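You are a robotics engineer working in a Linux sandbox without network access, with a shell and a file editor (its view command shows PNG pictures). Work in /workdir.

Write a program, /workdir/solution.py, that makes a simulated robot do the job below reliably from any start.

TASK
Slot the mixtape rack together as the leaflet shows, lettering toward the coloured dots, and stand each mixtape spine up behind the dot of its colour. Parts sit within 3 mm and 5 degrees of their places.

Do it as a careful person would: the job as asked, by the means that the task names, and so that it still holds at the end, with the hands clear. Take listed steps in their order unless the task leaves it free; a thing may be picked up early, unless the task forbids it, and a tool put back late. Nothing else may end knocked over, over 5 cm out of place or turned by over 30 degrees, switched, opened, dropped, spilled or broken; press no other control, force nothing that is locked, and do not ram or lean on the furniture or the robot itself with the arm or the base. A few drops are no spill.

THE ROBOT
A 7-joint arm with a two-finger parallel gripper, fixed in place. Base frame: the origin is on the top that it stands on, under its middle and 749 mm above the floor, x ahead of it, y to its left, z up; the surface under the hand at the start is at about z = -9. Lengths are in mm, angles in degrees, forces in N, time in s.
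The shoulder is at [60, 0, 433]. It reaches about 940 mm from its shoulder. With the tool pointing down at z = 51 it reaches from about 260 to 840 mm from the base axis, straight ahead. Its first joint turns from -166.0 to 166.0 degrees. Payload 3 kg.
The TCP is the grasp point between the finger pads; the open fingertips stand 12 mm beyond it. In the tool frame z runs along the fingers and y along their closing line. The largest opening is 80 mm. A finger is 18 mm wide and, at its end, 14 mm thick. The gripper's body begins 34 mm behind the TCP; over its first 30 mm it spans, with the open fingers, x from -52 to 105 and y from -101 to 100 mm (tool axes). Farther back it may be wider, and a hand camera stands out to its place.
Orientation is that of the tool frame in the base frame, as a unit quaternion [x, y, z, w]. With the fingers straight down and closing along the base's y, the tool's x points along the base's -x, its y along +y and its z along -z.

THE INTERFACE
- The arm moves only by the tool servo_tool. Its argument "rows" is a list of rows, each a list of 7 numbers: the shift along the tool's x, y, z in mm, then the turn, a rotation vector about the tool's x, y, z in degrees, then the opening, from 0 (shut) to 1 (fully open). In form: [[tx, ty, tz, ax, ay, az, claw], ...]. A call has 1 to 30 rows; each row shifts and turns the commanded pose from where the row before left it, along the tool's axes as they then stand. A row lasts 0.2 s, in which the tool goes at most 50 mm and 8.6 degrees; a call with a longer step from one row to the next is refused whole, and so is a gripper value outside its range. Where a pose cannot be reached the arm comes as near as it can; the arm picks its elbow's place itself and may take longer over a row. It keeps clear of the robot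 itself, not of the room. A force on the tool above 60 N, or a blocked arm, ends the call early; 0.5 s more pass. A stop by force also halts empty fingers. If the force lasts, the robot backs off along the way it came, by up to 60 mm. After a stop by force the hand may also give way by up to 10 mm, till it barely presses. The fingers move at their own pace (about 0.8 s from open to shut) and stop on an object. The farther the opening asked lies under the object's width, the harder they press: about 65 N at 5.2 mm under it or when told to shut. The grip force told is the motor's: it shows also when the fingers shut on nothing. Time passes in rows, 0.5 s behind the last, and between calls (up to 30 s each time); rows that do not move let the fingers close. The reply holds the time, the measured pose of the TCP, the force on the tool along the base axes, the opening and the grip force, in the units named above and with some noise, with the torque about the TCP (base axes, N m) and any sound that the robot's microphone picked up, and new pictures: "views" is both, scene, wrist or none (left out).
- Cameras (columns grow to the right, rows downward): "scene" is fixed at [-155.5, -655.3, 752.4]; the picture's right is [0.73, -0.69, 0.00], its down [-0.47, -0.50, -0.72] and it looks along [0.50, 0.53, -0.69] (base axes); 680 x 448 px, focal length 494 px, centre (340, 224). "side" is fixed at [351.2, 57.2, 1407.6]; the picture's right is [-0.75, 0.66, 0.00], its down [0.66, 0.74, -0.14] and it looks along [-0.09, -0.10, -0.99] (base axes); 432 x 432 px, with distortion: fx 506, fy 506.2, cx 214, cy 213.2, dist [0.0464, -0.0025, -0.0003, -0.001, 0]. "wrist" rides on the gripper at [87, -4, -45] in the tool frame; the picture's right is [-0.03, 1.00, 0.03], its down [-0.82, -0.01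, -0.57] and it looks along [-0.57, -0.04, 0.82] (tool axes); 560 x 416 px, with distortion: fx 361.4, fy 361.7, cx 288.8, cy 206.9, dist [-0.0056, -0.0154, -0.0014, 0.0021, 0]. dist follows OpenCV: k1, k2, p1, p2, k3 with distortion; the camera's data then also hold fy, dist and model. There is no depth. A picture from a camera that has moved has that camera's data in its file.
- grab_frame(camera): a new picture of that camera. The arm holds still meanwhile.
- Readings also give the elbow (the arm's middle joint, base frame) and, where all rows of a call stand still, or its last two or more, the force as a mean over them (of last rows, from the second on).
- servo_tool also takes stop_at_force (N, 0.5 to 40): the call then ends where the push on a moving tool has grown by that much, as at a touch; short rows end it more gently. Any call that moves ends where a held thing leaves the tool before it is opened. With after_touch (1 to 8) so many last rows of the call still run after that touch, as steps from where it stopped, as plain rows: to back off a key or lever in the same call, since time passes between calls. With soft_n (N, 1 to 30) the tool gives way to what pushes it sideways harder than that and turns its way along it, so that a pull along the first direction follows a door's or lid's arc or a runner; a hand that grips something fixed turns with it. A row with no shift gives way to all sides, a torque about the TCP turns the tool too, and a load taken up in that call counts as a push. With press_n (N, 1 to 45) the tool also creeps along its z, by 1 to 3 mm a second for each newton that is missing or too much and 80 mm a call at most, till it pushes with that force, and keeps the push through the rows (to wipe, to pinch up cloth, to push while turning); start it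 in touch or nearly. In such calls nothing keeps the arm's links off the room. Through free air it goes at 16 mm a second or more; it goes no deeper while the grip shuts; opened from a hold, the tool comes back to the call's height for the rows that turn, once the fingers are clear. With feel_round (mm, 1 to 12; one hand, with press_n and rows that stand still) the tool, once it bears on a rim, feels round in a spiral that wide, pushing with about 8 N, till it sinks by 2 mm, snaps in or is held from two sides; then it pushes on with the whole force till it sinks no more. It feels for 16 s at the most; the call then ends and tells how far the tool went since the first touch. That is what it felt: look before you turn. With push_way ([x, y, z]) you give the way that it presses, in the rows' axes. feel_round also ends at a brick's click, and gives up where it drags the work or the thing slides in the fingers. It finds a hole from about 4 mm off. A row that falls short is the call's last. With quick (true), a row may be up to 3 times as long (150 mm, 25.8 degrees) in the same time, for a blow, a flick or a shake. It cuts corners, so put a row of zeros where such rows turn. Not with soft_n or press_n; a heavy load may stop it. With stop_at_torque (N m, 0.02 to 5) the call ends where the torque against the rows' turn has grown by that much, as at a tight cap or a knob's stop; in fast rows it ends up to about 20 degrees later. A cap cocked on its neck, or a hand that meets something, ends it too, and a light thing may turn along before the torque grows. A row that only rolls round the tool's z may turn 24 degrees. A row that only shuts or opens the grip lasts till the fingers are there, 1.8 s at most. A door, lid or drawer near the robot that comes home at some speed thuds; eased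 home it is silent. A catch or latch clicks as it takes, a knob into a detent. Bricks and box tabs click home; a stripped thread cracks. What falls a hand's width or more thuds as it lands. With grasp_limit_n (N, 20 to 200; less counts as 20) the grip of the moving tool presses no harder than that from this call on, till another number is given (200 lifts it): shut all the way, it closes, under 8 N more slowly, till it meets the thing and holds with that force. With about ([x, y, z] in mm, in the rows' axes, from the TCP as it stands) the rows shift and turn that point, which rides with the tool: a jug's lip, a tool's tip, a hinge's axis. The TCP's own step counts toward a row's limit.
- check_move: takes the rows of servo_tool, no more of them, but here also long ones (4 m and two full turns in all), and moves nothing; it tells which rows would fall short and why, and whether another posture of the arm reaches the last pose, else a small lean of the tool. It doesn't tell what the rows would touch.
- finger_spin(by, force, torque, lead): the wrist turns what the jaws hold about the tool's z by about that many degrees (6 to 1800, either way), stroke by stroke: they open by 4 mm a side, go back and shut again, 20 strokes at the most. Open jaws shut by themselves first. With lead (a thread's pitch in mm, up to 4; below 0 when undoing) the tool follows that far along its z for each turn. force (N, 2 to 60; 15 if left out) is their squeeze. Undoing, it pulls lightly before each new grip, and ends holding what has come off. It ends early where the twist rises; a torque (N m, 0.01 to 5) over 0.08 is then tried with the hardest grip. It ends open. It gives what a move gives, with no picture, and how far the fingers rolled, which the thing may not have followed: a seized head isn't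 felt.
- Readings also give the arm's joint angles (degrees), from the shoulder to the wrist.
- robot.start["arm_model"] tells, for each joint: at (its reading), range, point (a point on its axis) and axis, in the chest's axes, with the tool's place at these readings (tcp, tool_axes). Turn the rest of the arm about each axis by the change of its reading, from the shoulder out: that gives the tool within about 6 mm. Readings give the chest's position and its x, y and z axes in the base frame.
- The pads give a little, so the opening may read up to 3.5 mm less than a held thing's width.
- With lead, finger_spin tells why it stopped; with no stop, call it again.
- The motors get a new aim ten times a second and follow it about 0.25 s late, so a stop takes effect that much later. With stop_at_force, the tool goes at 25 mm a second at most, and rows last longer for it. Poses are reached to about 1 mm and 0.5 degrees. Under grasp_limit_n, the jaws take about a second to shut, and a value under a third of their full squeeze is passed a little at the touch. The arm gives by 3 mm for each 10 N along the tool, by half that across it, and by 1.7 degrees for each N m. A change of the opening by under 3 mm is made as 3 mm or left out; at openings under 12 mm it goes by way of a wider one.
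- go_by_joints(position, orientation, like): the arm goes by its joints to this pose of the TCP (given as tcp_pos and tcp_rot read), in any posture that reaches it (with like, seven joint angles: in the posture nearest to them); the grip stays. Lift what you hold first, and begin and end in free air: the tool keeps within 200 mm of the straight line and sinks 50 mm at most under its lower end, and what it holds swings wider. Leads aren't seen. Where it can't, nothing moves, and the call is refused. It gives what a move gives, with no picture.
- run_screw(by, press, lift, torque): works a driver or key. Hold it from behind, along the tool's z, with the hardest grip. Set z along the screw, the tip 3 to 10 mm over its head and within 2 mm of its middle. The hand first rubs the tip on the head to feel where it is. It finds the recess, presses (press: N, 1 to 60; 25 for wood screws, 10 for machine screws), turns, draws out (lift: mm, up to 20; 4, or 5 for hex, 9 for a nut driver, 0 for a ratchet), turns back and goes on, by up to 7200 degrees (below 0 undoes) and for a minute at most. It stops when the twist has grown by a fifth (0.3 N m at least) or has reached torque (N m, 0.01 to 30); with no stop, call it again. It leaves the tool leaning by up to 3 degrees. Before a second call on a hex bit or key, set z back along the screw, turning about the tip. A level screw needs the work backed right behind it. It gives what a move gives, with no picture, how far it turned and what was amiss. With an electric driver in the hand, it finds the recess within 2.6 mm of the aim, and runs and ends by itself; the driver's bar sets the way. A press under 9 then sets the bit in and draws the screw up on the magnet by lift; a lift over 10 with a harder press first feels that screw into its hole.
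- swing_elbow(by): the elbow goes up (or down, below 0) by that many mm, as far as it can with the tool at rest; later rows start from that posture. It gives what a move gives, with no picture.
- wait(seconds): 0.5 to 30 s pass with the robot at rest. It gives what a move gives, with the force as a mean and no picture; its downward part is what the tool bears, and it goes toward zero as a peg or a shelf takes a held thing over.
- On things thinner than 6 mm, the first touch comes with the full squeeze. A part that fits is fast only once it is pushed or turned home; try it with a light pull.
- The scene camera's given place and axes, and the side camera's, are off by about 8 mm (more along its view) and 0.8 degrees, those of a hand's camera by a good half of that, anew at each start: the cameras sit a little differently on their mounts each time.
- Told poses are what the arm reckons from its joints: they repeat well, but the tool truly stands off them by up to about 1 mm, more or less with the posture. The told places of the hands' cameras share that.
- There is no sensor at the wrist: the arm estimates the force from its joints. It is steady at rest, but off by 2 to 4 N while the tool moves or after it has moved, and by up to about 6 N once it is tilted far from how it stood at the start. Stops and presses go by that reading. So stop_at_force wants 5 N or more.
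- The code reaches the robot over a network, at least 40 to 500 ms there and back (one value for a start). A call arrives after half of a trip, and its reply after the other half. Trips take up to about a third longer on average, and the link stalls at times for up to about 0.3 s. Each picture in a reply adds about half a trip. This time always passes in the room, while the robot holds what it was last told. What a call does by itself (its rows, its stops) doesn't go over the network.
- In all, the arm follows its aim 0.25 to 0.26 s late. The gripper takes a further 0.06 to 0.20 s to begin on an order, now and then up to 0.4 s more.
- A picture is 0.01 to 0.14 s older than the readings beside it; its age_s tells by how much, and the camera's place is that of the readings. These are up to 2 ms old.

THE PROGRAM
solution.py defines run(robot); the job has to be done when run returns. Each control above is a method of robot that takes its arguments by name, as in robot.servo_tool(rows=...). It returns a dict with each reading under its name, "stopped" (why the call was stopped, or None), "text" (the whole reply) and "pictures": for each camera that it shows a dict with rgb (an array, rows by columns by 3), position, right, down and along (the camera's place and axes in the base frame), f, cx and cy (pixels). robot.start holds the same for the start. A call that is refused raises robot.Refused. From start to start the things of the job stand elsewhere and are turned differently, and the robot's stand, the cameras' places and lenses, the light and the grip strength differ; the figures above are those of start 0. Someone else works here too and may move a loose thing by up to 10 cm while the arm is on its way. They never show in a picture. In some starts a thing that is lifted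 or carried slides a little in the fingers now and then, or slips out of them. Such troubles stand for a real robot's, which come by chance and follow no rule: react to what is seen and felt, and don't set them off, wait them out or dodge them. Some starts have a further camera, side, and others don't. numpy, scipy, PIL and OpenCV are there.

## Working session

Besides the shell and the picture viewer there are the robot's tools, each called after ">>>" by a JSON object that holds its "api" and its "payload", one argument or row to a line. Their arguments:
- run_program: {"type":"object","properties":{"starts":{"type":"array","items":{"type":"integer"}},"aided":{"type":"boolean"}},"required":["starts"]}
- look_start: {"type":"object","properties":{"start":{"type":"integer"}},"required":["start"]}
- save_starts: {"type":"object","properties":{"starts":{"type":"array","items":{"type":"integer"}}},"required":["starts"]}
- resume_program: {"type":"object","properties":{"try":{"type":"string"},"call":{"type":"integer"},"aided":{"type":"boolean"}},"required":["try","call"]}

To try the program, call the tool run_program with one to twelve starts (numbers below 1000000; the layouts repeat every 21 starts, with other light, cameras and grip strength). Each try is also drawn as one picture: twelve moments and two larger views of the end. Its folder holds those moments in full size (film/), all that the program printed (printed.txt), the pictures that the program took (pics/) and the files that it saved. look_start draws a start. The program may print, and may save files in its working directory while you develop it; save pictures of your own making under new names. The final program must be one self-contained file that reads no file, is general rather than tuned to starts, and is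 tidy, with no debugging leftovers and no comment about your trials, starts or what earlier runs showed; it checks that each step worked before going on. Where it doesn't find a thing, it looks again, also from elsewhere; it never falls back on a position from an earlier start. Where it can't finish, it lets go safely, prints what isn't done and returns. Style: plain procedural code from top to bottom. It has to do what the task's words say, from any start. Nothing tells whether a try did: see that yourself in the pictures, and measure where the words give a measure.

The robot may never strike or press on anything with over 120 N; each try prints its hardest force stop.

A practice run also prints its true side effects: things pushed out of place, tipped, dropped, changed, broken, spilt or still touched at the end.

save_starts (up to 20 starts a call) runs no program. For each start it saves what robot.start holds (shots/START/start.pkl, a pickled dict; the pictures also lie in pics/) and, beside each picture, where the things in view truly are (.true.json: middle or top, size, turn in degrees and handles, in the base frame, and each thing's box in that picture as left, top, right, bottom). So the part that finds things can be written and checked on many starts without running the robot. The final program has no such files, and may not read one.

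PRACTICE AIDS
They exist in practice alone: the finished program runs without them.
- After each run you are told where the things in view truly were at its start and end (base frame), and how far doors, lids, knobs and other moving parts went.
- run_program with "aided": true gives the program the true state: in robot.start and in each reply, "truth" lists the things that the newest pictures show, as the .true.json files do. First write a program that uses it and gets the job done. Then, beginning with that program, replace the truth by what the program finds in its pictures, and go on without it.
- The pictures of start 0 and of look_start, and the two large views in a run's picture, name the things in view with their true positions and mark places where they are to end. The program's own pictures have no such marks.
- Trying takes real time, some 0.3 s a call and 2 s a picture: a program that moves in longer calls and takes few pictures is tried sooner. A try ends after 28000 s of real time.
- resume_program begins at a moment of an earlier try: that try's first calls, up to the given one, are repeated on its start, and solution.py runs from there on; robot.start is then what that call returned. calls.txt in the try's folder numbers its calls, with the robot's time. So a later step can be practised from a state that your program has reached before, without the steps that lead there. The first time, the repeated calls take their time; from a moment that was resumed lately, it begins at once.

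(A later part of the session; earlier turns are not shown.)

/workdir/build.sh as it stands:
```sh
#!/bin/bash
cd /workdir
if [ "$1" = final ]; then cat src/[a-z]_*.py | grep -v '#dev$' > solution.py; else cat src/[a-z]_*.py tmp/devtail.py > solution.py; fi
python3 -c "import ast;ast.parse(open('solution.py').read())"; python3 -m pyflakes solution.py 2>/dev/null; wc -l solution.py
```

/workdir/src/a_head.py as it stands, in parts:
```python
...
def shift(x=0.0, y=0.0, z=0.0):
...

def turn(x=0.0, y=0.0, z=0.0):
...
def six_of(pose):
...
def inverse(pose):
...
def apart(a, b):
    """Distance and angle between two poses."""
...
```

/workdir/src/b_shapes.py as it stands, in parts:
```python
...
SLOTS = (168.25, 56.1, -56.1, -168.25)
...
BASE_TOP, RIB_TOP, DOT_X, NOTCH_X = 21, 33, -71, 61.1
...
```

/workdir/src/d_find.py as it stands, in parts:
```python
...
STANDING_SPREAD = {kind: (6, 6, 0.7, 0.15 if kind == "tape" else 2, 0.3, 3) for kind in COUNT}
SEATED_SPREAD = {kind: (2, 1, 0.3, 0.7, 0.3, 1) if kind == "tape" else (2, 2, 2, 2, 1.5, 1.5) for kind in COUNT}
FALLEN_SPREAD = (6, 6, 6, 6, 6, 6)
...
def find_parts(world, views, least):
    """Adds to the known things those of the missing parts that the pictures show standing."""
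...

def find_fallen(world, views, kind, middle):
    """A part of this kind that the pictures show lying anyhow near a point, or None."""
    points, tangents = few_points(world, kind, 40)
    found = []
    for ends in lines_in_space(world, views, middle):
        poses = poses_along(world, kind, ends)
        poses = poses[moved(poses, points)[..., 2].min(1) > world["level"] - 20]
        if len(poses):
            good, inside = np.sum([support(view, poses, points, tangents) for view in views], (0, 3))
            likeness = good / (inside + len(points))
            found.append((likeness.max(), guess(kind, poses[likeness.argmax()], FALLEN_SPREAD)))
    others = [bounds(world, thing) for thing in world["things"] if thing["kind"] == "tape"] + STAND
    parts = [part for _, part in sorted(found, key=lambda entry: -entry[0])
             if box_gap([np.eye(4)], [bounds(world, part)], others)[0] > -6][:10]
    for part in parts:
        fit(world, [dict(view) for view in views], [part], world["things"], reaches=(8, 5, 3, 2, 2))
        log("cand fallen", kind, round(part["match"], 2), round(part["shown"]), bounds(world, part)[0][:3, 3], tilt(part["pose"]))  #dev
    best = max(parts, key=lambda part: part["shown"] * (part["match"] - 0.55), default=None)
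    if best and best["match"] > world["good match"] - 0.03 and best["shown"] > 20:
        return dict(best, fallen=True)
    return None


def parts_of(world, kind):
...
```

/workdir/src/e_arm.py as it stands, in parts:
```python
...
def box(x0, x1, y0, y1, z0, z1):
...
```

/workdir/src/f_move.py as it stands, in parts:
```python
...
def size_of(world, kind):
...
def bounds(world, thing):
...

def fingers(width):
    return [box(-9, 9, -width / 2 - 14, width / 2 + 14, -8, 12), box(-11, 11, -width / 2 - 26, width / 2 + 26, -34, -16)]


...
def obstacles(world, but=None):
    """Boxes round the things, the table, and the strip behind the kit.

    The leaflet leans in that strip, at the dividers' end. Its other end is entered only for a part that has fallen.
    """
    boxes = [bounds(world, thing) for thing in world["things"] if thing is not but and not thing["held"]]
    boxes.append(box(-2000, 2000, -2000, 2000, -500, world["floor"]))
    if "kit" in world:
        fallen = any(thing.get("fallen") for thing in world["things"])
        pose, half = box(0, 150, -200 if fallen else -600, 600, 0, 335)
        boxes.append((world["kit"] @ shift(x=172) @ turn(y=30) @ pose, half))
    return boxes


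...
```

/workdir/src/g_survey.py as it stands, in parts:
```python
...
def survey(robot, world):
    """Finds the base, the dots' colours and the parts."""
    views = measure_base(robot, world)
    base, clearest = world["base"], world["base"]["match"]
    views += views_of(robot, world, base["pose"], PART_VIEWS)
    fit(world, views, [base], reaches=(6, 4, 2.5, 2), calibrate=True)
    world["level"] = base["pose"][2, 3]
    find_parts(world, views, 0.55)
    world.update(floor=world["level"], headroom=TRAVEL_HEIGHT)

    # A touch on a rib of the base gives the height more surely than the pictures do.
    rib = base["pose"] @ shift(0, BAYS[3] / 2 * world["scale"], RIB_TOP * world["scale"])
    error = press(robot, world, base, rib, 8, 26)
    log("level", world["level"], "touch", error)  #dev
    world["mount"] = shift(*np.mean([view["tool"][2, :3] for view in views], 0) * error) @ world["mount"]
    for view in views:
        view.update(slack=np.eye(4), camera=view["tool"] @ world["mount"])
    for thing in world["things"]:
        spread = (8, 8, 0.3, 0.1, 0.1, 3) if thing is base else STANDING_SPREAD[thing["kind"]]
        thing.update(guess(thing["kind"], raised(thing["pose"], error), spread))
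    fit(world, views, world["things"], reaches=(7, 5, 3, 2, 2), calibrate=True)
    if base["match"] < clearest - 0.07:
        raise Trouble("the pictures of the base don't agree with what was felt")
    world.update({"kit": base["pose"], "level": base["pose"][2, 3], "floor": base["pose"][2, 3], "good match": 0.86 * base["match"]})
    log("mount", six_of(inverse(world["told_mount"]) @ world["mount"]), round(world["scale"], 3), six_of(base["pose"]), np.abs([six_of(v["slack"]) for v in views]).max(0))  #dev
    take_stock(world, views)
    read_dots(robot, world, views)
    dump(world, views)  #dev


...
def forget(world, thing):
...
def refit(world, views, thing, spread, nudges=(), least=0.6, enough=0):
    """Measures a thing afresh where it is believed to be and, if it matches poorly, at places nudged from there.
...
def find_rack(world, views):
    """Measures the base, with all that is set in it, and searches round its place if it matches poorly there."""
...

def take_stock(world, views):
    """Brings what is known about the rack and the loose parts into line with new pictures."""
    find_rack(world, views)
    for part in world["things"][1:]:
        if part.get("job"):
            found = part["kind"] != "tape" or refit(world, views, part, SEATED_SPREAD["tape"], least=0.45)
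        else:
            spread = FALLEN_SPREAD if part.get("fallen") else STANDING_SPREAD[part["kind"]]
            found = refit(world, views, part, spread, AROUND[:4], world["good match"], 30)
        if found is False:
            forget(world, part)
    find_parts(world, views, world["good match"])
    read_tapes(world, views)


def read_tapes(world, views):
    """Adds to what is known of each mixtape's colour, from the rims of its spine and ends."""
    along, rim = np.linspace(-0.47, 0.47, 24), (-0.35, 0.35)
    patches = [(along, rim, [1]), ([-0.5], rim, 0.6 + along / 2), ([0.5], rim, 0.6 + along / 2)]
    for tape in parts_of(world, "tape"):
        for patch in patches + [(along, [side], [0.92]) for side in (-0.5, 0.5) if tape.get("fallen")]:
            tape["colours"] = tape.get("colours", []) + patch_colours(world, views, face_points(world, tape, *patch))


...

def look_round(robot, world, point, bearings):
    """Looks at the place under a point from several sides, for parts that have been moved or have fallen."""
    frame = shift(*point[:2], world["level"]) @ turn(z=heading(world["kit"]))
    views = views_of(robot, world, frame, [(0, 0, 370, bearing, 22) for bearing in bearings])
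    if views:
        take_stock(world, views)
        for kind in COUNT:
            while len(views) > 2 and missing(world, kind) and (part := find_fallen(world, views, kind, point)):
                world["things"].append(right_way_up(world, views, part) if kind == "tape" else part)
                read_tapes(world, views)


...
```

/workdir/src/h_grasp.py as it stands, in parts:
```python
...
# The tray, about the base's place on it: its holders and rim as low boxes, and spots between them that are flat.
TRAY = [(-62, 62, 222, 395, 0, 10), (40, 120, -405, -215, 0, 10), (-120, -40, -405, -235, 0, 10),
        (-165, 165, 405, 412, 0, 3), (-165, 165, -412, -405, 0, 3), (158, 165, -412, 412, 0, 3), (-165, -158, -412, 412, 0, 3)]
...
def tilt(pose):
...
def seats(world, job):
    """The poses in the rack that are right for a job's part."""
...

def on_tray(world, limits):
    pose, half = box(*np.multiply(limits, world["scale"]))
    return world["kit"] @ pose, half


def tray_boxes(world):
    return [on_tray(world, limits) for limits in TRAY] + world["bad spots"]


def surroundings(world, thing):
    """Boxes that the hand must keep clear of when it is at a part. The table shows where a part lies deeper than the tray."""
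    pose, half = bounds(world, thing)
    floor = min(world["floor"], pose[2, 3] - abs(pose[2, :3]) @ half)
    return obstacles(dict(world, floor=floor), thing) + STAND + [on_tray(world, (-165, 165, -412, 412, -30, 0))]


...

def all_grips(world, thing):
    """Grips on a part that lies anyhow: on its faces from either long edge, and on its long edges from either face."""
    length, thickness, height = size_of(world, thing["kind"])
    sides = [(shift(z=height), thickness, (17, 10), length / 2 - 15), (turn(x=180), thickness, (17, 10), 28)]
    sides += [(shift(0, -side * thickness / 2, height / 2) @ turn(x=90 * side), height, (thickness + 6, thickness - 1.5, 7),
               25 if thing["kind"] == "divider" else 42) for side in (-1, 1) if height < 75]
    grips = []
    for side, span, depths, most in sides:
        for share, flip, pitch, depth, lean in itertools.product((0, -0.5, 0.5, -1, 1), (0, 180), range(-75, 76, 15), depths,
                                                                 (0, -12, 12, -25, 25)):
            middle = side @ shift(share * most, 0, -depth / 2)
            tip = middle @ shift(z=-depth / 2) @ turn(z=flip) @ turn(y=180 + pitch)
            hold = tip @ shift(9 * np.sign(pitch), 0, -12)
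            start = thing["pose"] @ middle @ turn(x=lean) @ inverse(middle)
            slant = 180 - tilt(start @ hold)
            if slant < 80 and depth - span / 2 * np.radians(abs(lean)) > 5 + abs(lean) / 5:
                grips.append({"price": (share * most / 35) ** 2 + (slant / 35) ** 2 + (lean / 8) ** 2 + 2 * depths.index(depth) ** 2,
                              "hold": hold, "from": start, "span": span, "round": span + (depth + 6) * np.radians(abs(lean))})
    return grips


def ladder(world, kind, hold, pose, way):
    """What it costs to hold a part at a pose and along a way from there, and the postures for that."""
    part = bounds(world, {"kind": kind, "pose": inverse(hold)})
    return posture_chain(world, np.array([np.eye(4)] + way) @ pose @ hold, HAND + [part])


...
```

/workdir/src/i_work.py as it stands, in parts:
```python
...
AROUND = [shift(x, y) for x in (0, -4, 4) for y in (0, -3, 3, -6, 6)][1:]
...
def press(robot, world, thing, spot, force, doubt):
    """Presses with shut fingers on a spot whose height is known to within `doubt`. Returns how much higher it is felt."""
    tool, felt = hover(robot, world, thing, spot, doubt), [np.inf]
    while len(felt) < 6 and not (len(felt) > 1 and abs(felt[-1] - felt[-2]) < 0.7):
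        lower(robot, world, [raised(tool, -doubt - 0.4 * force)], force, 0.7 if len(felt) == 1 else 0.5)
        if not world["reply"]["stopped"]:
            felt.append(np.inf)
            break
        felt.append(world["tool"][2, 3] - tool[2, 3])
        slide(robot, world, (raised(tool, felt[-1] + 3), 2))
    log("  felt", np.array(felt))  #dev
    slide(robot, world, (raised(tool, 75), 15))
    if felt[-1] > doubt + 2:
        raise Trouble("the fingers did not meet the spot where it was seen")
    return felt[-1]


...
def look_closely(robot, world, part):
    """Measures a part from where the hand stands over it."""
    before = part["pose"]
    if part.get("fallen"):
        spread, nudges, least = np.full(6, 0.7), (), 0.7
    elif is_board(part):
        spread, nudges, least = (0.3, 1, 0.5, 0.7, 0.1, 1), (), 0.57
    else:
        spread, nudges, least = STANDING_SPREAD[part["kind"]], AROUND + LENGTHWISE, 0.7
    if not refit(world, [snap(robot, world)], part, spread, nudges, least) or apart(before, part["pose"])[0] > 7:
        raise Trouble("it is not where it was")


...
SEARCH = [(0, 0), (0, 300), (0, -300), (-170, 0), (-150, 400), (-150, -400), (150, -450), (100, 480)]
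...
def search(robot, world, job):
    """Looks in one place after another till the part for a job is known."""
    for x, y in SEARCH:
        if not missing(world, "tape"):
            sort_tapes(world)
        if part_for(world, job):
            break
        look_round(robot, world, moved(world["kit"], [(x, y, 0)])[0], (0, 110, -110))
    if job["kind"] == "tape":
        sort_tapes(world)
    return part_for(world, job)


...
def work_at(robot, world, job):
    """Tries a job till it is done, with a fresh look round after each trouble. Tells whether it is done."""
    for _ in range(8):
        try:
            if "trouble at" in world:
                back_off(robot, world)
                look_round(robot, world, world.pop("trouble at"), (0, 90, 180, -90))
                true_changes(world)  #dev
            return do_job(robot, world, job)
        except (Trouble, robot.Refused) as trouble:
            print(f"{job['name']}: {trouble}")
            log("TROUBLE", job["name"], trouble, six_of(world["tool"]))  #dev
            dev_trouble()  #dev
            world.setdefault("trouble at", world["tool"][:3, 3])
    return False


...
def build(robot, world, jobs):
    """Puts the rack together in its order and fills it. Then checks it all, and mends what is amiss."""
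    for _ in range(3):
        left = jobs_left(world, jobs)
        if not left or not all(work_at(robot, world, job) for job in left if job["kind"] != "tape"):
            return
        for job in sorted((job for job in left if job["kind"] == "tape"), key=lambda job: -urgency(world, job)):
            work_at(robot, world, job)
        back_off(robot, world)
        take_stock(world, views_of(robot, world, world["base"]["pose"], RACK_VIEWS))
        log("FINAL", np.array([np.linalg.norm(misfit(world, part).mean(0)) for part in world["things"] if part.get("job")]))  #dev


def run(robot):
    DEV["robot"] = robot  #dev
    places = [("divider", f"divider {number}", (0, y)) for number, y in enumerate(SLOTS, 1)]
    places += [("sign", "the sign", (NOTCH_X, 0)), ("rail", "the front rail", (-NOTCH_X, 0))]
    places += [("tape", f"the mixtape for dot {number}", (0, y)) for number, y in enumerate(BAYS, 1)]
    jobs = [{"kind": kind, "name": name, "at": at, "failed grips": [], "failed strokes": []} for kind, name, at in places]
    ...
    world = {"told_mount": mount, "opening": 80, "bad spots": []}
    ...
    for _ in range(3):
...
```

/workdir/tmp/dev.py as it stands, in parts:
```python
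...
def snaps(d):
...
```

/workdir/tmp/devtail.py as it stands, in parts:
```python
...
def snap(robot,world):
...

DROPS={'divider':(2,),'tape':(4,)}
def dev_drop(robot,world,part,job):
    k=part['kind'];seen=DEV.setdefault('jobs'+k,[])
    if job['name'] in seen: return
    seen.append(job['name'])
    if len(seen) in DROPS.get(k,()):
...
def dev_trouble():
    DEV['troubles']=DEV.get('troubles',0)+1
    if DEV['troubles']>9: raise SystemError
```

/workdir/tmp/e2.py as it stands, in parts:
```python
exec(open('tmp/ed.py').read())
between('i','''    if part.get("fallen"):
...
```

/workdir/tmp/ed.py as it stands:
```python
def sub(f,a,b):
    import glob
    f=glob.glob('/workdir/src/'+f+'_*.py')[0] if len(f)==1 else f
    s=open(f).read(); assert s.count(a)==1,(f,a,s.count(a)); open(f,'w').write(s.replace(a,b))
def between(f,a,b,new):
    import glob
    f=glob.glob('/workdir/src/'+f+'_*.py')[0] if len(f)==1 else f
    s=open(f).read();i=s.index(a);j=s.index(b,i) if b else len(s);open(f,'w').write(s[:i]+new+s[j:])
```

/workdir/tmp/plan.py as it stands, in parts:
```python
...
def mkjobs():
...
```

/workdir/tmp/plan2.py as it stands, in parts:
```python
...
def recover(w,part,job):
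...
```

View /workdir/tmp/m.png

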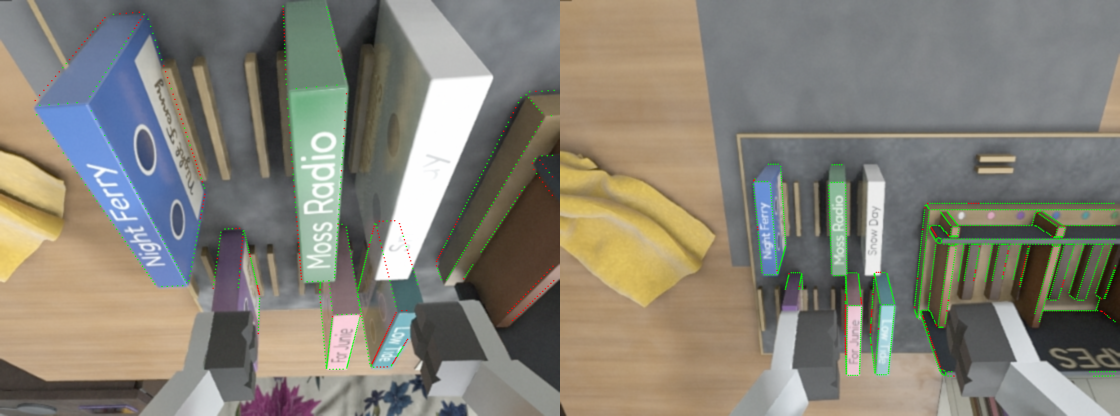

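```bash
cd /workdir && cat > tmp/e3.py <<'E'
exec(open('tmp/ed.py').read())
between('g','def take_stock','def read_tapes','''def take_stock(world, views, least):
    """Brings what is known about the rack and the loose parts into line with new pictures."""
    find_rack(world, views)
    for part in world["things"][1:]:
        if part.get("job"):
            found = part["kind"] != "tape" or refit(world, views, part, SEATED_SPREAD["tape"], least=0.45)
        elif part.get("fallen"):
            found = refit(world, views, part, FALLEN_SPREAD, (), least - 0.03, 30)
        else:
            found = refit(world, views, part, STANDING_SPREAD[part["kind"]], AROUND[:4], 0.66, 30)
        if found is False:
            forget(world, part)
    find_parts(world, views, least)
    read_tapes(world, views)


''')
sub('g','''    take_stock(world, views)
    read_dots''','''    take_stock(world, views, world["good match"])
    read_dots''')
sub('g','''def look_round(robot, world, point, bearings):''','''def look_round(robot, world, point, bearings, least):''')
sub('g','''        take_stock(world, views)
        for kind''','''        take_stock(world, views, least)
        for kind''')
sub('g','find_fallen(world, views, kind, point))','find_fallen(world, views, kind, point, least - 0.03))')
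sub('d','def find_fallen(world, views, kind, middle):','def find_fallen(world, views, kind, middle, least):')
sub('d','best["match"] > world["good match"] - 0.03 and','best["match"] > least and')
sub('i','''    """Looks in one place after another till the part for a job is known."""
    for x, y in SEARCH:''','''    """Looks in one place after another, and less strictly each time, till the part for a job is known."""
    for step, (x, y) in enumerate(SEARCH + SEARCH[:3]):''')
sub('i','''[0], (0, 110, -110))''','''[0], (0, 110, -110), world["good match"] - 0.012 * step)''')
sub('i','''world.pop("trouble at"), (0, 90, 180, -90))''','''world.pop("trouble at"), (0, 90, 180, -90), world["good match"])''')
sub('i','''RACK_VIEWS))
''','''RACK_VIEWS), world["good match"])
''')
sub('i','''    if not refit(world, [snap(robot, world)], part, spread, nudges, least) or apart(before, part["pose"])[0] > 7:
''','''    if not refit(world, [snap(robot, world)], part, spread, nudges, least) or apart(before, part["pose"])[0] > 7:
        forget(world, part)
''')
sub('i','for number, y in enumerate(SLOTS, 1)]','for number, y in enumerate(SLOTS[::-1], 1)]')
sub('h','(-62, 62, 222, 395, 0, 10)','(-62, 62, 222, 395, 0, 16)')
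E
python3 tmp/e3.py; cat tmp/plan.py; cat > tmp/why.py <<'E'
import sys;B=sys.argv[1:];sys.argv=['x','tape']
exec(open('tmp/plan2.py').read())
def last_world(a):
    d,*k=a.split(':');S=snaps(sorted(glob.glob('runs/*'+d))[-1]);w=S[int(k[0])-1 if k else -1][0]
    w.update(opening=44);w.setdefault('bad spots',[]);return w
if __name__=='__main__':
  for a in B:
    w=last_world(a);F=[t for t in w['things'] if t.get('fallen') and not t.get('job')]
    for part in F:
        kind=part['kind'];job=[j for j in mkjobs() if j['kind']==kind and not any(t.get('job') and t['job']['at']==j['at'] for t in parts_of(w,kind))][0]
        if os.environ.get('FAR'):
            for t,y in zip([t for t in parts_of(w,'divider') if t.get('job')],SLOTS[::-1]): t['job']=dict(job,at=(0,y));t['pose']=seats(w,t['job'])[0]
            job=dict(job,at=(0,SLOTS[0]))
        print(a,kind,six_of(inverse(w['kit'])@bounds(w,part)[0])[:3].round(),round(tilt(part['pose'])),recover(w,part,job),flush=True)
E
FAR=1 python3 tmp/why.py start63 start64 start65 start66 start67 start69 start71 start72 | cut -c1-250
```

```text
exec(open('tmp/dev.py').read())
NAMES='red orange yellow green teal blue purple pink white'.split()
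def full_shot(s):
    st,things,scale=shot(s)
    for f in glob.glob(f'shots/{s}/pics/*.true.json'):
        for t in truth_things(json.load(open(f))['things']):
            if all(apart(t['pose'],u['pose'])[0]>8 for u in things) and t['kind']!='base': things.append(t)
    base=[t for t in things if t['kind']=='base'][0];sg=[t for t in things if t['kind']=='sign'][0]
    if moved(inverse(base['pose']),[sg['pose'][:3,3]])[0][0]<0: base['pose']=base['pose']@turn(z=180)
    things.sort(key=lambda t:t['kind']!='base')
    mount = inverse(told_tool(st)) @ told_camera(st["pictures"]["wrist"])
    w=dict(told_mount=mount,mount=mount,scale=scale,things=things,base=base,kit=base['pose'],level=base['pose'][2,3],floor=base['pose'][2,3],headroom=135,opening=44,posture=np.array(st['joint angles']))
    w['bad spots']=[]
    return w
def sim_move(w,part,move,goal):
    kind=part['kind'];hold=move['hold'];note=''
    A=ladder(w,kind,hold,move['from'],move['way'])[1]
    w['opening']=44
    r0=route(w,A[:5][-1],135) or route(w,A[:5][-1],0) or route(w,A[:5][-1],0,60)
    if r0 is None: note+='NOROUTETO'
    w['posture']=A[-1];part.update(held=True,pose=inverse(hold));w['opening']=0
    B=ladder(w,kind,hold,goal,WAY_IN)[1]
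    r=route(w,B[-1],135)
    if r is None:
        r=route(w,B[-1],0) or route(w,B[-1],0,60);note+='LOW' if r else 'NOROUTE'
    part.update(held=False,pose=goal);w['posture']=B[:5][-1]
    return '%s%.0f/%dp%d%s%s'%(kind[0],move['price'],len(r or []),round((180-tilt(goal@hold))/10),'F' if abs(B[-1][4])>100 else '',note)
def mkjobs():
    return [dict(kind=k,at=at,**{'failed grips':[]}) for k,at in [("divider",(0, y)) for y in SLOTS]+[("sign",(NOTCH_X, 0)), ("rail",(-NOTCH_X, 0))]+[("tape",(0, y)) for y in BAYS]]
if __name__=='__main__':
  for s in map(int,sys.argv[1:]):
    w=full_shot(s);t0=time.time();out=[];jobs=mkjobs()
    rng=np.random.default_rng(int(os.environ.get('SEED',0))+s)
    for t,b in zip(parts_of(w,'tape'),rng.permutation(9)): t['bay']=BAYS[b]
    def do(job):
        part=part_for(w,job)
        if not part: return
        move=move_to_seat(w,part,job)
        if not move: out.append('NOGRIP');part.update(job=job,pose=seats(w,job)[0]);return
        room=finger_room(w,part,move['from']@move['hold'],move['round'])
        out.append(sim_move(w,part,move,seats(w,job)[move['goal']]));part['job']=job
        if os.environ.get('R'): out[-1]+='(%g,%g)'%(room,finger_room(w,part,part['pose']@move['hold'],move['span']))
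    for job in jobs[:6]: do(job)
    for job in sorted(jobs[6:],key=lambda j:-urgency(w,j)): do(job)
    print(s,round(time.time()-t0),' '.join(out),flush=True)
start63 divider [-14. 265.  19.] 90 [7s span57 slant0 d11/2p9 tilt90 at [-89. 256.]] [3s span7 slant45 d7/1p4 tilt0 at [-103.  281.]] d7/1p2 SEAT
start64 divider [ -8. 189.  19.] 52 NOGRIP(100 places, 1s)
start65 divider [ 44. 194.  20.] 52 NOGRIP(128 places, 1s)
start66 divider [ -6. 324.  29.] 0 NOGRIP(14 places, 1s)
start67 divider [ -0. 376.  29.] 0 NOGRIP(12 places, 1s)
start71 divider [140. 250.   3.] 90 NOGRIP(108 places, 1s)
start72 divider [ 42. 246.  22.] 128 NOGRIP(96 places, 1s)
```

```bash
cd /workdir && cat > tmp/e4.py <<'E'
exec(open('tmp/ed.py').read())
sub('f','''def fingers(width):''','''def scaled_box(world, frame, limits):
    pose, half = box(*np.multiply(limits, world["scale"]))
    return frame @ pose, half


def boxes_of(world, thing):
    if thing["kind"] != "base":
        return [bounds(world, thing)]
    plate, ribs = (-80, 80, -185, 185, 0, BASE_TOP), (-40, 40, -163, 163, 0, RIB_TOP)
    return [scaled_box(world, thing["pose"], limits) for limits in (plate, ribs)]


def fingers(width):''')
sub('f','''    boxes = [bounds(world, thing) for thing in world["things"] if thing is not but and not thing["held"]]''',
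'''    boxes = [one for thing in world["things"] if thing is not but and not thing["held"] for one in boxes_of(world, thing)]''')
between('h','def on_tray','def surroundings','''def tray_boxes(world):
    return [scaled_box(world, world["kit"], limits) for limits in TRAY] + world["bad spots"]


''')
sub('h','on_tray(world, (-165, 165, -412, 412, -30, 0))','scaled_box(world, world["kit"], (-165, 165, -412, 412, -30, 0))')
between('h','def all_grips','def ladder','''def grip_sides(world, thing):
    """The ways to take a part: by its faces from either long edge, or by its long edges from either face.

    Each has a frame on the side that the fingers come from, the width between them, and the depths, the places
    along the part and the leans that they may have.
    """
    length, thickness, height = size_of(world, thing["kind"])
    steps, leans = np.array([0, -0.5, 0.5, -1, 1]), (0, -12, 12, -25, 25, -38, 38, -50, 50)
    sides = [(shift(z=height), thickness, (17, 10), steps * (length / 2 - 15 - 15 * (thing["kind"] == "divider")), leans),
             (turn(x=180), thickness, (17, 10), steps * 26, leans)]
    edges = {"tape": [(height, steps * 42)], "divider": [(height, steps * 25), (height * 45 / 61, (-47, 47))]}
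    for side, (span, offsets) in itertools.product((-1, 1), edges.get(thing["kind"], [])):
        depths = (thickness + 6, thickness - 1.5, 7) if span == height else (7,)
        sides.append((shift(0, -side * thickness / 2, height - span / 2) @ turn(x=90 * side), span, depths, offsets, leans[:3]))
    return sides


def all_grips(world, thing):
    """Grips on a part that lies anyhow. With a lean, the part swings into line with the fingers as they shut and lift."""
    grips = []
    for side, span, depths, offsets, leans in grip_sides(world, thing):
        for offset, flip, pitch, depth, lean in itertools.product(offsets, (0, 180), range(-75, 76, 15), depths, leans):
            middle, angle = side @ shift(offset, 0, -depth / 2), np.radians(abs(lean))
            hold = middle @ shift(z=-depth / 2) @ turn(z=flip) @ turn(y=180 + pitch) @ shift(9 * np.sign(pitch), 0, -12)
            start = thing["pose"] @ middle @ turn(x=lean) @ inverse(middle)
            slant = 180 - tilt(start @ hold)
            if slant < 80 and depth - span / 2 * angle > 5 + abs(lean) / 7:
                price = (offset / 35) ** 2 + (slant / 35) ** 2 + abs(lean) * (0.2 + abs(pitch) / 200) + 2 * depths.index(depth) ** 2
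                grips.append({"price": price, "hold": hold, "from": start, "span": span,
                              "round": span / np.cos(angle) + depth * np.tan(angle)})
    return grips


''')
sub('d','''    best = max(parts, key=lambda part: part["shown"] * (part["match"] - 0.55), default=None)
''','''    known = [bounds(world, thing)[0] for thing in parts_of(world, kind)]
    parts = [part for part in parts if all(apart(bounds(world, part)[0], pose)[0] > 10 for pose in known)]
    best = max(parts, key=lambda part: part["shown"] * (part["match"] - 0.55), default=None)
''')
E
python3 tmp/e4.py; time FAR=1 python3 tmp/why.py start63 start64 start65 start71 start72 start73 026_start51 026_start61 | cut -c1-250
```

```text
start63 divider [-14. 265.  19.] 90 [4s span57 slant0 d11/2p9 tilt90 at [-89. 256.]] [3s span7 slant45 d7/1p4 tilt0 at [-103.  281.]] d7/1p2 SEAT
start64 divider [ -8. 189.  19.] 52 [2s span8 slant2 d23/2p0 tilt0 at [105. 287.]] d4/1p1 SEAT
start65 divider [ 44. 194.  20.] 52 [2s span8 slant14 d15/2p0 tilt0 at [108. 294.]] d6/1p1 SEAT
start71 divider [140. 250.   3.] 90 NOGRIP(108 places, 2s)
start72 divider [ 42. 246.  22.] 128 [4s span8 slant14 d19/2p9 tilt90 at [ 95. 371.]] [6s span8 slant45 d9/1p5 tilt0 at [-100.    0.]] d5/1p2 SEAT
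start73 tape [ 126. -207.   14.] 88 DRAG[-53. -91.] [3s span69 slant35 t14/2p4 tilt90 at [  -0. -250.]] [4s span17 slant30 t6/1p6 tilt0 at [  -0. -285.]] [28s span17 slant45 t4/1p5 tilt0 at [  -0. -285.]] [28s span17 slant45 t4/1p5 tilt0 at [  -0. -2
026_start51 tape [ -84. -292.   34.] 0 [16s span17 slant0 t2/1p0 tilt0 at [  -0. -289.]] [14s span17 slant0 t1/1p0 tilt0 at [  -0. -289.]] [14s span17 slant0 t1/1p0 tilt0 at [  -0. -289.]] [14s span17 slant0 t1/1p0 tilt0 at [  -0. -289.]] [14s span17
026_start51 tape [-115. -219.   26.] 58 [2s span17 slant33 t9/2p0 tilt0 at [110. 299.]] [20s span17 slant0 t2/1p0 tilt0 at [110. 299.]] [21s span17 slant0 t2/1p0 tilt0 at [110. 299.]] [21s span17 slant0 t2/1p0 tilt0 at [110. 299.]] [20s span17 slant0
026_start61 tape [ 206. -183.    2.] 88 DRAG[  -0. -130.] [3s span67 slant5 t14/2p9 tilt90 at [ -17. -250.]] [1s span16 slant30 t3/2p6 tilt0 at [   0. -279.]] [14s span16 slant0 t1/1p0 tilt0 at [   0. -279.]] [13s span16 slant0 t1/1p0 tilt0 at [   0.
real	8m41.244s
user	8m34.226s
sys	0m0.774s
```

```bash
cd /workdir && cat > tmp/e5.py <<'E'
exec(open('tmp/ed.py').read())
sub('i','force, 0.7 if len(felt) == 1 else 0.5)','force, 1.5)')
sub('tmp/devtail.py',"DROPS={'divider':(2,),'tape':(4,)}","DROPS={'divider':(1,2,3,4)};STOP='sign'")
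sub('tmp/devtail.py',"    if job['name'] in seen: return\n","    if k==STOP: raise SystemError\n    if job['name'] in seen: return\n")
sub('tmp/devtail.py',">9: raise",">16: raise")
E
python3 tmp/e5.py; ./build.sh
```

```text
1946 solution.py
```

>>> {"api": "run_program", "payload": {
  "starts": [63,64,65,66,67,69,72,76],
  "aided": true
}}

```text
start 63: the program ran to its end; ended at 730 s after 327 calls; force stops 0; side effects: wj rack sign is still touched; picture: runs/030_start63/film.png
truly, at the start (base frame, mm): rack divider middle [375.0, 266.0, 31.0], turned 169.0 degrees; rack divider middle [366.0, 219.0, 31.0], turned 169.0 degrees; rack divider middle [358.0, 172.0, 31.0], turned 169.0 degrees; rack divider middle [349.0, 125.0, 31.0], turned 169.0 degrees; front rail middle [176.0, -81.0, 19.0], turned 79.0 degrees; rack sign middle [436.0, -129.0, 51.0], turned 79.0 degrees; red mixtape middle [309.0, -500.0, 36.0], turned 169.0 degrees; orange mixtape middle [172.0, -417.0, 36.0], turned 169.0 degrees; yellow mixtape middle [323.0, -426.0, 36.0], turned 169.0 degrees; green mixtape middle [179.0, -380.0, 36.0], turned 169.0 degrees; teal mixtape middle [337.0, -351.0, 36.0], turned 169.0 degrees; blue mixtape middle [165.0, -454.0, 36.0], turned 169.0 degrees; purple mixtape middle [316.0, -463.0, 36.0], turned 169.0 degrees; pink mixtape middle [330.0, -388.0, 36.0], turned 169.0 degrees; white mixtape middle [186.0, -342.0, 36.0], turned 168.0 degrees; mixtape rack leaflet middle [619.0, -7.0, 123.0], turned -97.0 degrees
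truly, at the end (base frame, mm): rack divider middle [296.0, -160.0, 36.0], turned 169.0 degrees; rack divider middle [337.0, 60.0, 36.0], turned 169.0 degrees; rack divider middle [275.0, -270.0, 36.0], turned 169.0 degrees; rack divider middle [316.0, -50.0, 37.0], turned -11.0 degrees; front rail middle [176.0, -81.0, 19.0], turned 79.0 degrees; rack sign middle [438.0, -130.0, 191.0], turned 80.0 degrees; red mixtape middle [309.0, -500.0, 36.0], turned 169.0 degrees; orange mixtape middle [172.0, -417.0, 36.0], turned 169.0 degrees; yellow mixtape middle [323.0, -426.0, 36.0], turned 169.0 degrees; green mixtape middle [179.0, -380.0, 36.0], turned 169.0 degrees; teal mixtape middle [337.0, -351.0, 36.0], turned 169.0 degrees; blue mixtape middle [165.0, -454.0, 36.0], turned 169.0 degrees; purple mixtape middle [316.0, -463.0, 36.0], turned 169.0 degrees; pink mixtape middle [330.0, -388.0, 36.0], turned 169.0 degrees; white mixtape middle [186.0, -342.0, 36.0], turned 168.0 degrees; tape rack base middle [306.0, -105.0, 17.0], turned -101.0 degrees
divider 1: the fingers don't hold it
divider 2: the fingers don't hold it
gave up

start 64: the program ran to its end; ended at 497 s after 197 calls; force stops 0; side effects: none; picture: runs/030_start64/film.png
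truly, at the start (base frame, mm): rack divider middle [313.0, 48.0, 29.0], turned 174.0 degrees; rack divider middle [309.0, 3.0, 29.0], turned 174.0 degrees; rack divider middle [304.0, -43.0, 29.0], turned -5.0 degrees; rack divider middle [300.0, -89.0, 29.0], turned 174.0 degrees; front rail middle [152.0, -299.0, 17.0], turned 84.0 degrees; rack sign middle [404.0, -324.0, 48.0], turned 84.0 degrees; red mixtape middle [313.0, -688.0, 33.0], turned 174.0 degrees; orange mixtape middle [176.0, -620.0, 33.0], turned 174.0 degrees; yellow mixtape middle [320.0, -616.0, 33.0], turned 174.0 degrees; green mixtape middle [179.0, -584.0, 33.0], turned 174.0 degrees; teal mixtape middle [328.0, -543.0, 33.0], turned 174.0 degrees; blue mixtape middle [172.0, -656.0, 33.0], turned 174.0 degrees; purple mixtape middle [317.0, -652.0, 33.0], turned -6.0 degrees; pink mixtape middle [324.0, -579.0, 33.0], turned 174.0 degrees; white mixtape middle [183.0, -547.0, 33.0], turned 174.0 degrees
truly, at the end (base frame, mm): rack divider middle [273.0, -365.0, 34.0], turned 174.0 degrees; rack divider middle [183.0, -302.0, 29.0], turned 84.0 degrees; rack divider middle [262.0, -472.0, 34.0], turned -6.0 degrees; rack divider middle [312.0, -239.0, 35.0], turned 148.0 degrees; front rail middle [153.0, -299.0, 17.0], turned 84.0 degrees; rack sign middle [404.0, -324.0, 48.0], turned 84.0 degrees; red mixtape middle [313.0, -688.0, 33.0], turned 174.0 degrees; orange mixtape middle [176.0, -620.0, 33.0], turned 174.0 degrees; yellow mixtape middle [321.0, -616.0, 33.0], turned 174.0 degrees; green mixtape middle [179.0, -584.0, 33.0], turned 174.0 degrees; teal mixtape middle [328.0, -543.0, 33.0], turned 174.0 degrees; blue mixtape middle [172.0, -656.0, 33.0], turned 174.0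 degrees; purple mixtape middle [317.0, -652.0, 33.0], turned -6.0 degrees; pink mixtape middle [324.0, -579.0, 33.0], turned 174.0 degrees; white mixtape middle [183.0, -547.0, 33.0], turned 174.0 degrees; tape rack base middle [278.0, -312.0, 16.0], turned -96.0 degrees
divider 1: the fingers don't hold it
divider 2: the fingers don't hold it
divider 3: no grip brings it to its place
Not done: divider 3, divider 4, the sign, the front rail, the mixtape for dot 1, the mixtape for dot 2, the mixtape for dot 3, the mixtape for dot 4, the mixtape for dot 5, the mixtape for dot 6, the mixtape for dot 7, the mixtape for dot 8, the mixtape for dot 9

start 65: the program ran to its end; ended at 756 s after 339 calls; force stops 1, the hardest at 60 N; side effects: wj rack sign is still touched; picture: runs/030_start65/film.png
truly, at the start (base frame, mm): rack divider middle [406.0, 78.0, 33.0], turned 148.0 degrees; rack divider middle [382.0, 38.0, 33.0], turned 148.0 degrees; rack divider middle [357.0, -2.0, 33.0], turned 148.0 degrees; rack divider middle [332.0, -42.0, 33.0], turned 148.0 degrees; front rail middle [103.0, -170.0, 21.0], turned 58.0 degrees; rack sign middle [323.0, -305.0, 52.0], turned 58.0 degrees; red mixtape middle [77.0, -599.0, 37.0], turned 148.0 degrees; orange mixtape middle [-19.0, -475.0, 37.0], turned 149.0 degrees; yellow mixtape middle [116.0, -536.0, 37.0], turned 148.0 degrees; green mixtape middle [0.0, -443.0, 37.0], turned 148.0 degrees; teal mixtape middle [155.0, -473.0, 37.0], turned 148.0 degrees; blue mixtape middle [-39.0, -507.0, 37.0], turned 148.0 degrees; purple mixtape middle [96.0, -568.0, 37.0], turned 148.0 degrees; pink mixtape middle [135.0, -504.0, 37.0], turned 148.0 degrees; white mixtape middle [20.0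, -412.0, 37.0], turned 148.0 degrees; tape rack base middle [213.0, -237.0, 19.0], turned -122.0 degrees
truly, at the end (base frame, mm): rack divider middle [184.0, -284.0, 38.0], turned -32.0 degrees; rack divider middle [299.0, -97.0, 38.0], turned -32.0 degrees; rack divider middle [127.0, -378.0, 38.0], turned 148.0 degrees; rack divider middle [241.0, -191.0, 38.0], turned 148.0 degrees; front rail middle [103.0, -170.0, 21.0], turned 59.0 degrees; rack sign middle [323.0, -305.0, 191.0], turned 59.0 degrees; red mixtape middle [77.0, -599.0, 37.0], turned 148.0 degrees; orange mixtape middle [-19.0, -475.0, 37.0], turned 149.0 degrees; yellow mixtape middle [116.0, -536.0, 37.0], turned 148.0 degrees; green mixtape middle [0.0, -443.0, 37.0], turned 148.0 degrees; teal mixtape middle [155.0, -473.0, 37.0], turned 148.0 degrees; blue mixtape middle [-39.0, -507.0, 37.0], turned 148.0 degrees; purple mixtape middle [96.0, -568.0, 37.0], turned 148.0 degrees; pink mixtape middle [135.0, -504.0, 37.0], turned 148.0 degrees; white mixtape middle [20.0, -412.0, 37.0], turned 148.0 degrees; tape rack base middle [213.0, -237.0, 19.0], turned -122.0 degrees
divider 1: the fingers don't hold it
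divider 2: the fingers don't hold it
gave up

start 66: the program ran to its end; ended at 762 s after 344 calls; force stops 0; side effects: wj rack sign is still touched; picture: runs/030_start66/film.png
truly, at the start (base frame, mm): rack divider middle [274.0, 209.0, 39.0], turned -175.0 degrees; rack divider middle [272.0, 161.0, 39.0], turned -175.0 degrees; rack divider middle [283.0, 115.0, 39.0], turned -175.0 degrees; rack divider middle [287.0, 68.0, 39.0], turned -174.0 degrees; front rail middle [180.0, -173.0, 26.0], turned 95.0 degrees; rack sign middle [438.0, -148.0, 58.0], turned 95.0 degrees; red mixtape middle [418.0, -533.0, 43.0], turned -175.0 degrees; orange mixtape middle [266.0, -491.0, 43.0], turned -175.0 degrees; yellow mixtape middle [411.0, -458.0, 43.0], turned -175.0 degrees; green mixtape middle [263.0, -454.0, 43.0], turned -175.0 degrees; teal mixtape middle [404.0, -384.0, 43.0], turned -175.0 degrees; blue mixtape middle [270.0, -528.0, 43.0], turned -175.0 degrees; purple mixtape middle [414.0, -496.0, 43.0], turned -175.0 degrees; pink mixtape middle [407.0, -421.0, 43.0], turned -175.0 degrees; white mixtape middle [259.0, -417.0, 43.0], turned -175.0 degrees; mixtape rack leaflet middle [585.0, -33.0, 125.0], turned -83.0 degrees
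truly, at the end (base frame, mm): rack divider middle [321.0, -214.0, 43.0], turned -173.0 degrees; rack divider middle [294.0, 4.0, 43.0], turned 7.0 degrees; rack divider middle [334.0, -323.0, 43.0], turned -173.0 degrees; rack divider middle [307.0, -105.0, 43.0], turned -173.0 degrees; front rail middle [180.0, -173.0, 26.0], turned 95.0 degrees; rack sign middle [442.0, -148.0, 198.0], turned 96.0 degrees; red mixtape middle [418.0, -533.0, 43.0], turned -175.0 degrees; orange mixtape middle [266.0, -491.0, 43.0], turned -175.0 degrees; yellow mixtape middle [411.0, -458.0, 43.0], turned -175.0 degrees; green mixtape middle [263.0, -454.0, 43.0], turned -175.0 degrees; teal mixtape middle [404.0, -384.0, 43.0], turned -175.0 degrees; blue mixtape middle [270.0, -528.0, 43.0], turned -175.0 degrees; purple mixtape middle [414.0, -496.0, 43.0], turned -175.0 degrees; pink mixtape middle [407.0, -421.0, 43.0], turned -175.0 degrees; white mixtape middle [259.0, -417.0, 43.0], turned -175.0 degrees; mixtape rack leaflet middle [585.0, -33.0, 125.0], turned -83.0 degrees
divider 1: the fingers don't hold it
divider 2: the fingers don't hold it
gave up

start 67: the program ran to its end; ended at 339 s after 135 calls; force stops 0; side effects: none; picture: runs/030_start67/film.png
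truly, at the start (base frame, mm): rack divider middle [238.0, -577.0, 31.0], turned -7.0 degrees; rack divider middle [244.0, -529.0, 31.0], turned -7.0 degrees; rack divider middle [250.0, -482.0, 31.0], turned -7.0 degrees; rack divider middle [256.0, -435.0, 31.0], turned -7.0 degrees; front rail middle [414.0, -220.0, 18.0], turned -106.0 degrees; rack sign middle [154.0, -188.0, 50.0], turned -97.0 degrees; red mixtape middle [257.0, 188.0, 35.0], turned -7.0 degrees; orange mixtape middle [398.0, 114.0, 35.0], turned -7.0 degrees; yellow mixtape middle [247.0, 113.0, 35.0], turned -7.0 degrees; green mixtape middle [393.0, 76.0, 35.0], turned -7.0 degrees; teal mixtape middle [238.0, 38.0, 35.0], turned 173.0 degrees; blue mixtape middle [402.0, 151.0, 35.0], turned -7.0 degrees; purple mixtape middle [252.0, 151.0, 35.0], turned -7.0 degrees; pink mixtape middle [252.0, 75.0, 35.0], turned -7.0 degrees; white mixtape middle [389.0, 39.0, 35.0], turned -7.0 degrees; tape rack base middle [284.0, -204.0, 17.0], turned 83.0 degrees
truly, at the end (base frame, mm): rack divider middle [291.0, -148.0, 36.0], turned -7.0 degrees; rack divider middle [259.0, -397.0, 19.0], turned -7.0 degrees; rack divider middle [304.0, -38.0, 36.0], turned -7.0 degrees; rack divider middle [260.0, -286.0, 37.0], turned -30.0 degrees; front rail middle [414.0, -220.0, 18.0], turned -106.0 degrees; rack sign middle [154.0, -188.0, 50.0], turned -97.0 degrees; red mixtape middle [257.0, 188.0, 35.0], turned -7.0 degrees; orange mixtape middle [398.0, 114.0, 35.0], turned -7.0 degrees; yellow mixtape middle [247.0, 113.0, 35.0], turned -7.0 degrees; green mixtape middle [393.0, 76.0, 35.0], turned -7.0 degrees; teal mixtape middle [238.0, 38.0, 35.0], turned 173.0 degrees; blue mixtape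 middle [402.0, 151.0, 35.0], turned -7.0 degrees; purple mixtape middle [252.0, 151.0, 35.0], turned -7.0 degrees; pink mixtape middle [252.0, 75.0, 35.0], turned -7.0 degrees; white mixtape middle [389.0, 39.0, 35.0], turned -7.0 degrees; tape rack base middle [284.0, -204.0, 17.0], turned 83.0 degrees
divider 1: the fingers don't hold it
divider 2: the fingers don't hold it
divider 3: no grip brings it to its place
Not done: divider 3, divider 4, the sign, the front rail, the mixtape for dot 1, the mixtape for dot 2, the mixtape for dot 3, the mixtape for dot 4, the mixtape for dot 5, the mixtape for dot 6, the mixtape for dot 7, the mixtape for dot 8, the mixtape for dot 9

start 69: the program ran to its end; ended at 872 s after 414 calls; force stops 1, the hardest at 60 N; side effects: none; picture: runs/030_start69/film.png
truly, at the start (base frame, mm): rack divider middle [255.0, 250.0, 39.0], turned -170.0 degrees; rack divider middle [263.0, 204.0, 39.0], turned 11.0 degrees; rack divider middle [272.0, 158.0, 39.0], turned -170.0 degrees; rack divider middle [280.0, 112.0, 39.0], turned -170.0 degrees; front rail middle [194.0, -131.0, 27.0], turned 110.0 degrees; rack sign middle [447.0, -88.0, 58.0], turned 100.0 degrees; red mixtape middle [469.0, -466.0, 43.0], turned -170.0 degrees; orange mixtape middle [306.0, -440.0, 43.0], turned 11.0 degrees; yellow mixtape middle [446.0, -396.0, 43.0], turned -170.0 degrees; green mixtape middle [300.0, -404.0, 43.0], turned -170.0 degrees; teal mixtape middle [420.0, -325.0, 43.0], turned -170.0 degrees; blue mixtape middle [313.0, -476.0, 43.0], turned -170.0 degrees; purple mixtape middle [453.0, -432.0, 43.0], turned -170.0 degrees; pink mixtape middle [440.0, -359.0, 43.0], turned -170.0 degrees; white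 mixtape middle [293.0, -367.0, 43.0], turned 10.0 degrees; tape rack base middle [321.0, -111.0, 25.0], turned -80.0 degrees
truly, at the end (base frame, mm): rack divider middle [336.0, -165.0, 44.0], turned 11.0 degrees; rack divider middle [168.0, 178.0, 13.0], turned 109.0 degrees; rack divider middle [357.0, -271.0, 44.0], turned -169.0 degrees; rack divider middle [314.0, -58.0, 44.0], turned -169.0 degrees; front rail middle [195.0, -133.0, 27.0], turned 110.0 degrees; rack sign middle [447.0, -90.0, 58.0], turned 100.0 degrees; red mixtape middle [469.0, -466.0, 43.0], turned -170.0 degrees; orange mixtape middle [307.0, -439.0, 43.0], turned 10.0 degrees; yellow mixtape middle [446.0, -396.0, 43.0], turned -170.0 degrees; green mixtape middle [300.0, -403.0, 43.0], turned -170.0 degrees; teal mixtape middle [420.0, -325.0, 43.0], turned -170.0 degrees; blue mixtape middle [313.0, -476.0, 43.0], turned -170.0 degrees; purple mixtape middle [453.0, -431.0, 43.0], turned -170.0 degrees; pink mixtape middle [440.0, -359.0, 43.0], turned -170.0 degrees; white mixtape middle [293.0, -367.0, 43.0], turned 10.0 degrees; purple band t-shirt middle [163.0, 465.0, 43.0], its own corners (two of the hem, then the upper outer ends) [[35.0, 443.0, 4.0], [166.0, 491.0, 1.0], [84.0, 327.0, 1.0], [74.0, 514.0, 1.0]], the middle of its top edge [295.0, 460.0, 5.0], 13% lying open
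divider 1: the fingers don't hold it
divider 2: the fingers don't hold it
divider 3: it is not where it was
divider 4: it is not where it was
divider 4: the fingers can't reach the spot to press on
divider 4: the fingers can't reach the spot to press on
divider 4: the fingers can't reach the spot to press on
divider 4: the fingers can't reach the spot to press on
divider 4: the fingers can't reach the spot to press on
divider 4: the fingers can't reach the spot to press on
divider 4: no grip brings it to its place
Not done: divider 4, the sign, the front rail, the mixtape for dot 1, the mixtape for dot 2, the mixtape for dot 3, the mixtape for dot 4, the mixtape for dot 5, the mixtape for dot 6, the mixtape for dot 7, the mixtape for dot 8, the mixtape for dot 9

start 72: the program ran to its end; ended at 337 s after 113 calls; force stops 0; side effects: none; picture: runs/030_start72/film.png
truly, at the start (base frame, mm): rack divider middle [274.0, 185.0, 35.0], turned -168.0 degrees; rack divider middle [284.0, 139.0, 35.0], turned -168.0 degrees; rack divider middle [294.0, 92.0, 35.0], turned -168.0 degrees; rack divider middle [304.0, 45.0, 35.0], turned -168.0 degrees; front rail middle [225.0, -211.0, 22.0], turned 102.0 degrees; rack sign middle [482.0, -156.0, 54.0], turned 102.0 degrees; red mixtape middle [508.0, -546.0, 39.0], turned -168.0 degrees; orange mixtape middle [350.0, -522.0, 39.0], turned -168.0 degrees; yellow mixtape middle [492.0, -472.0, 39.0], turned -168.0 degrees; green mixtape middle [333.0, -487.0, 39.0], turned -168.0 degrees; teal mixtape middle [476.0, -398.0, 39.0], turned -168.0 degrees; blue mixtape middle [358.0, -559.0, 39.0], turned -168.0 degrees; purple mixtape middle [500.0, -509.0, 39.0], turned -168.0 degrees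; pink mixtape middle [484.0, -435.0, 39.0], turned -168.0 degrees; white mixtape middle [334.0, -448.0, 39.0], turned -168.0 degrees; tape rack base middle [353.0, -183.0, 21.0], turned -78.0 degrees
truly, at the end (base frame, mm): rack divider middle [274.0, 185.0, 35.0], turned -168.0 degrees; rack divider middle [283.0, 133.0, 25.0], turned -167.0 degrees; rack divider middle [320.0, -72.0, 41.0], turned -124.0 degrees; rack divider middle [389.0, -347.0, 40.0], turned -168.0 degrees; front rail middle [224.0, -211.0, 22.0], turned 102.0 degrees; rack sign middle [482.0, -155.0, 54.0], turned 102.0 degrees; red mixtape middle [508.0, -546.0, 39.0], turned -168.0 degrees; orange mixtape middle [350.0, -522.0, 39.0], turned -168.0 degrees; yellow mixtape middle [492.0, -472.0, 39.0], turned -168.0 degrees; green mixtape middle [333.0, -487.0, 39.0], turned -168.0 degrees; teal mixtape middle [476.0, -398.0, 39.0], turned -168.0 degrees; blue mixtape middle [358.0, -559.0, 39.0], turned -168.0 degrees; purple mixtape middle [500.0, -509.0, 39.0], turned -168.0 degrees; pink mixtape middle [484.0, -435.0, 39.0], turned -168.0 degrees; white mixtape middle [334.0, -448.0, 39.0], turned -168.0 degrees; purple band t-shirt middle [177.0, 387.0, 38.0], its own corners (two of the hem, then the upper outer ends) [[49.0, 360.0, -1.0], [179.0, 413.0, -4.0], [102.0, 246.0, -4.0], [86.0, 434.0, -4.0]], the middle of its top edge [308.0, 386.0, 0.0], 13% lying open
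divider 1: the fingers don't hold it
divider 2: the fingers don't hold it
divider 2: the rack can't be found again
divider 2: no grip brings it to its place
Not done: divider 2, divider 3, divider 4, the sign, the front rail, the mixtape for dot 1, the mixtape for dot 2, the mixtape for dot 3, the mixtape for dot 4, the mixtape for dot 5, the mixtape for dot 6, the mixtape for dot 7, the mixtape for dot 8, the mixtape for dot 9

start 76: the program ran to its end; ended at 1027 s after 369 calls; force stops 0; side effects: wj rack sign is still touched; picture: runs/030_start76/film.png
truly, at the start (base frame, mm): rack divider middle [272.0, -175.0, 35.0], turned -51.0 degrees; rack divider middle [309.0, -149.0, 35.0], turned -51.0 degrees; rack divider middle [344.0, -120.0, 35.0], turned -51.0 degrees; rack divider middle [380.0, -92.0, 35.0], turned -51.0 degrees; front rail middle [629.0, -49.0, 23.0], turned -141.0 degrees; rack sign middle [472.0, 144.0, 54.0], turned -141.0 degrees; red mixtape middle [789.0, 333.0, 39.0], turned -51.0 degrees; orange mixtape middle [837.0, 189.0, 39.0], turned -51.0 degrees; yellow mixtape middle [734.0, 288.0, 39.0], turned -51.0 degrees; green mixtape middle [809.0, 167.0, 39.0], turned -51.0 degrees; teal mixtape middle [678.0, 243.0, 39.0], turned -51.0 degrees; blue mixtape middle [864.0, 212.0, 39.0], turned -51.0 degrees; purple mixtape middle [765.0, 306.0, 39.0], turned 128.0 degrees; pink mixtape middle [706.0, 265.0, 39.0], turned -51.0 degrees; white mixtape middle [781.0, 144.0, 39.0], turned -51.0 degrees; mixtape rack leaflet middle [312.0, 218.0, 136.0], turned 41.0 degrees
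truly, at the end (base frame, mm): rack divider middle [591.0, 80.0, 40.0], turned -51.0 degrees; rack divider middle [428.0, -53.0, 40.0], turned -51.0 degrees; rack divider middle [673.0, 147.0, 40.0], turned -50.0 degrees; rack divider middle [510.0, 13.0, 40.0], turned 129.0 degrees; front rail middle [629.0, -49.0, 23.0], turned -141.0 degrees; rack sign middle [471.0, 144.0, 194.0], turned -141.0 degrees; red mixtape middle [789.0, 333.0, 39.0], turned -51.0 degrees; orange mixtape middle [837.0, 189.0, 39.0], turned -51.0 degrees; yellow mixtape middle [734.0, 288.0, 39.0], turned -51.0 degrees; green mixtape middle [809.0, 167.0, 39.0], turned -51.0 degrees; teal mixtape middle [678.0, 242.0, 39.0], turned -51.0 degrees; blue mixtape middle [864.0, 212.0, 39.0], turned -51.0 degrees; purple mixtape middle [765.0, 306.0, 39.0], turned 128.0 degrees; pink mixtape middle [706.0, 265.0, 39.0], turned -51.0 degrees; white mixtape middle [781.0, 144.0, 39.0], turned -51.0 degrees; mixtape rack leaflet middle [312.0, 218.0, 136.0], turned 41.0 degrees
divider 1: the fingers don't hold it
divider 2: the fingers don't hold it
divider 4: the fingers don't hold it
gave up
```

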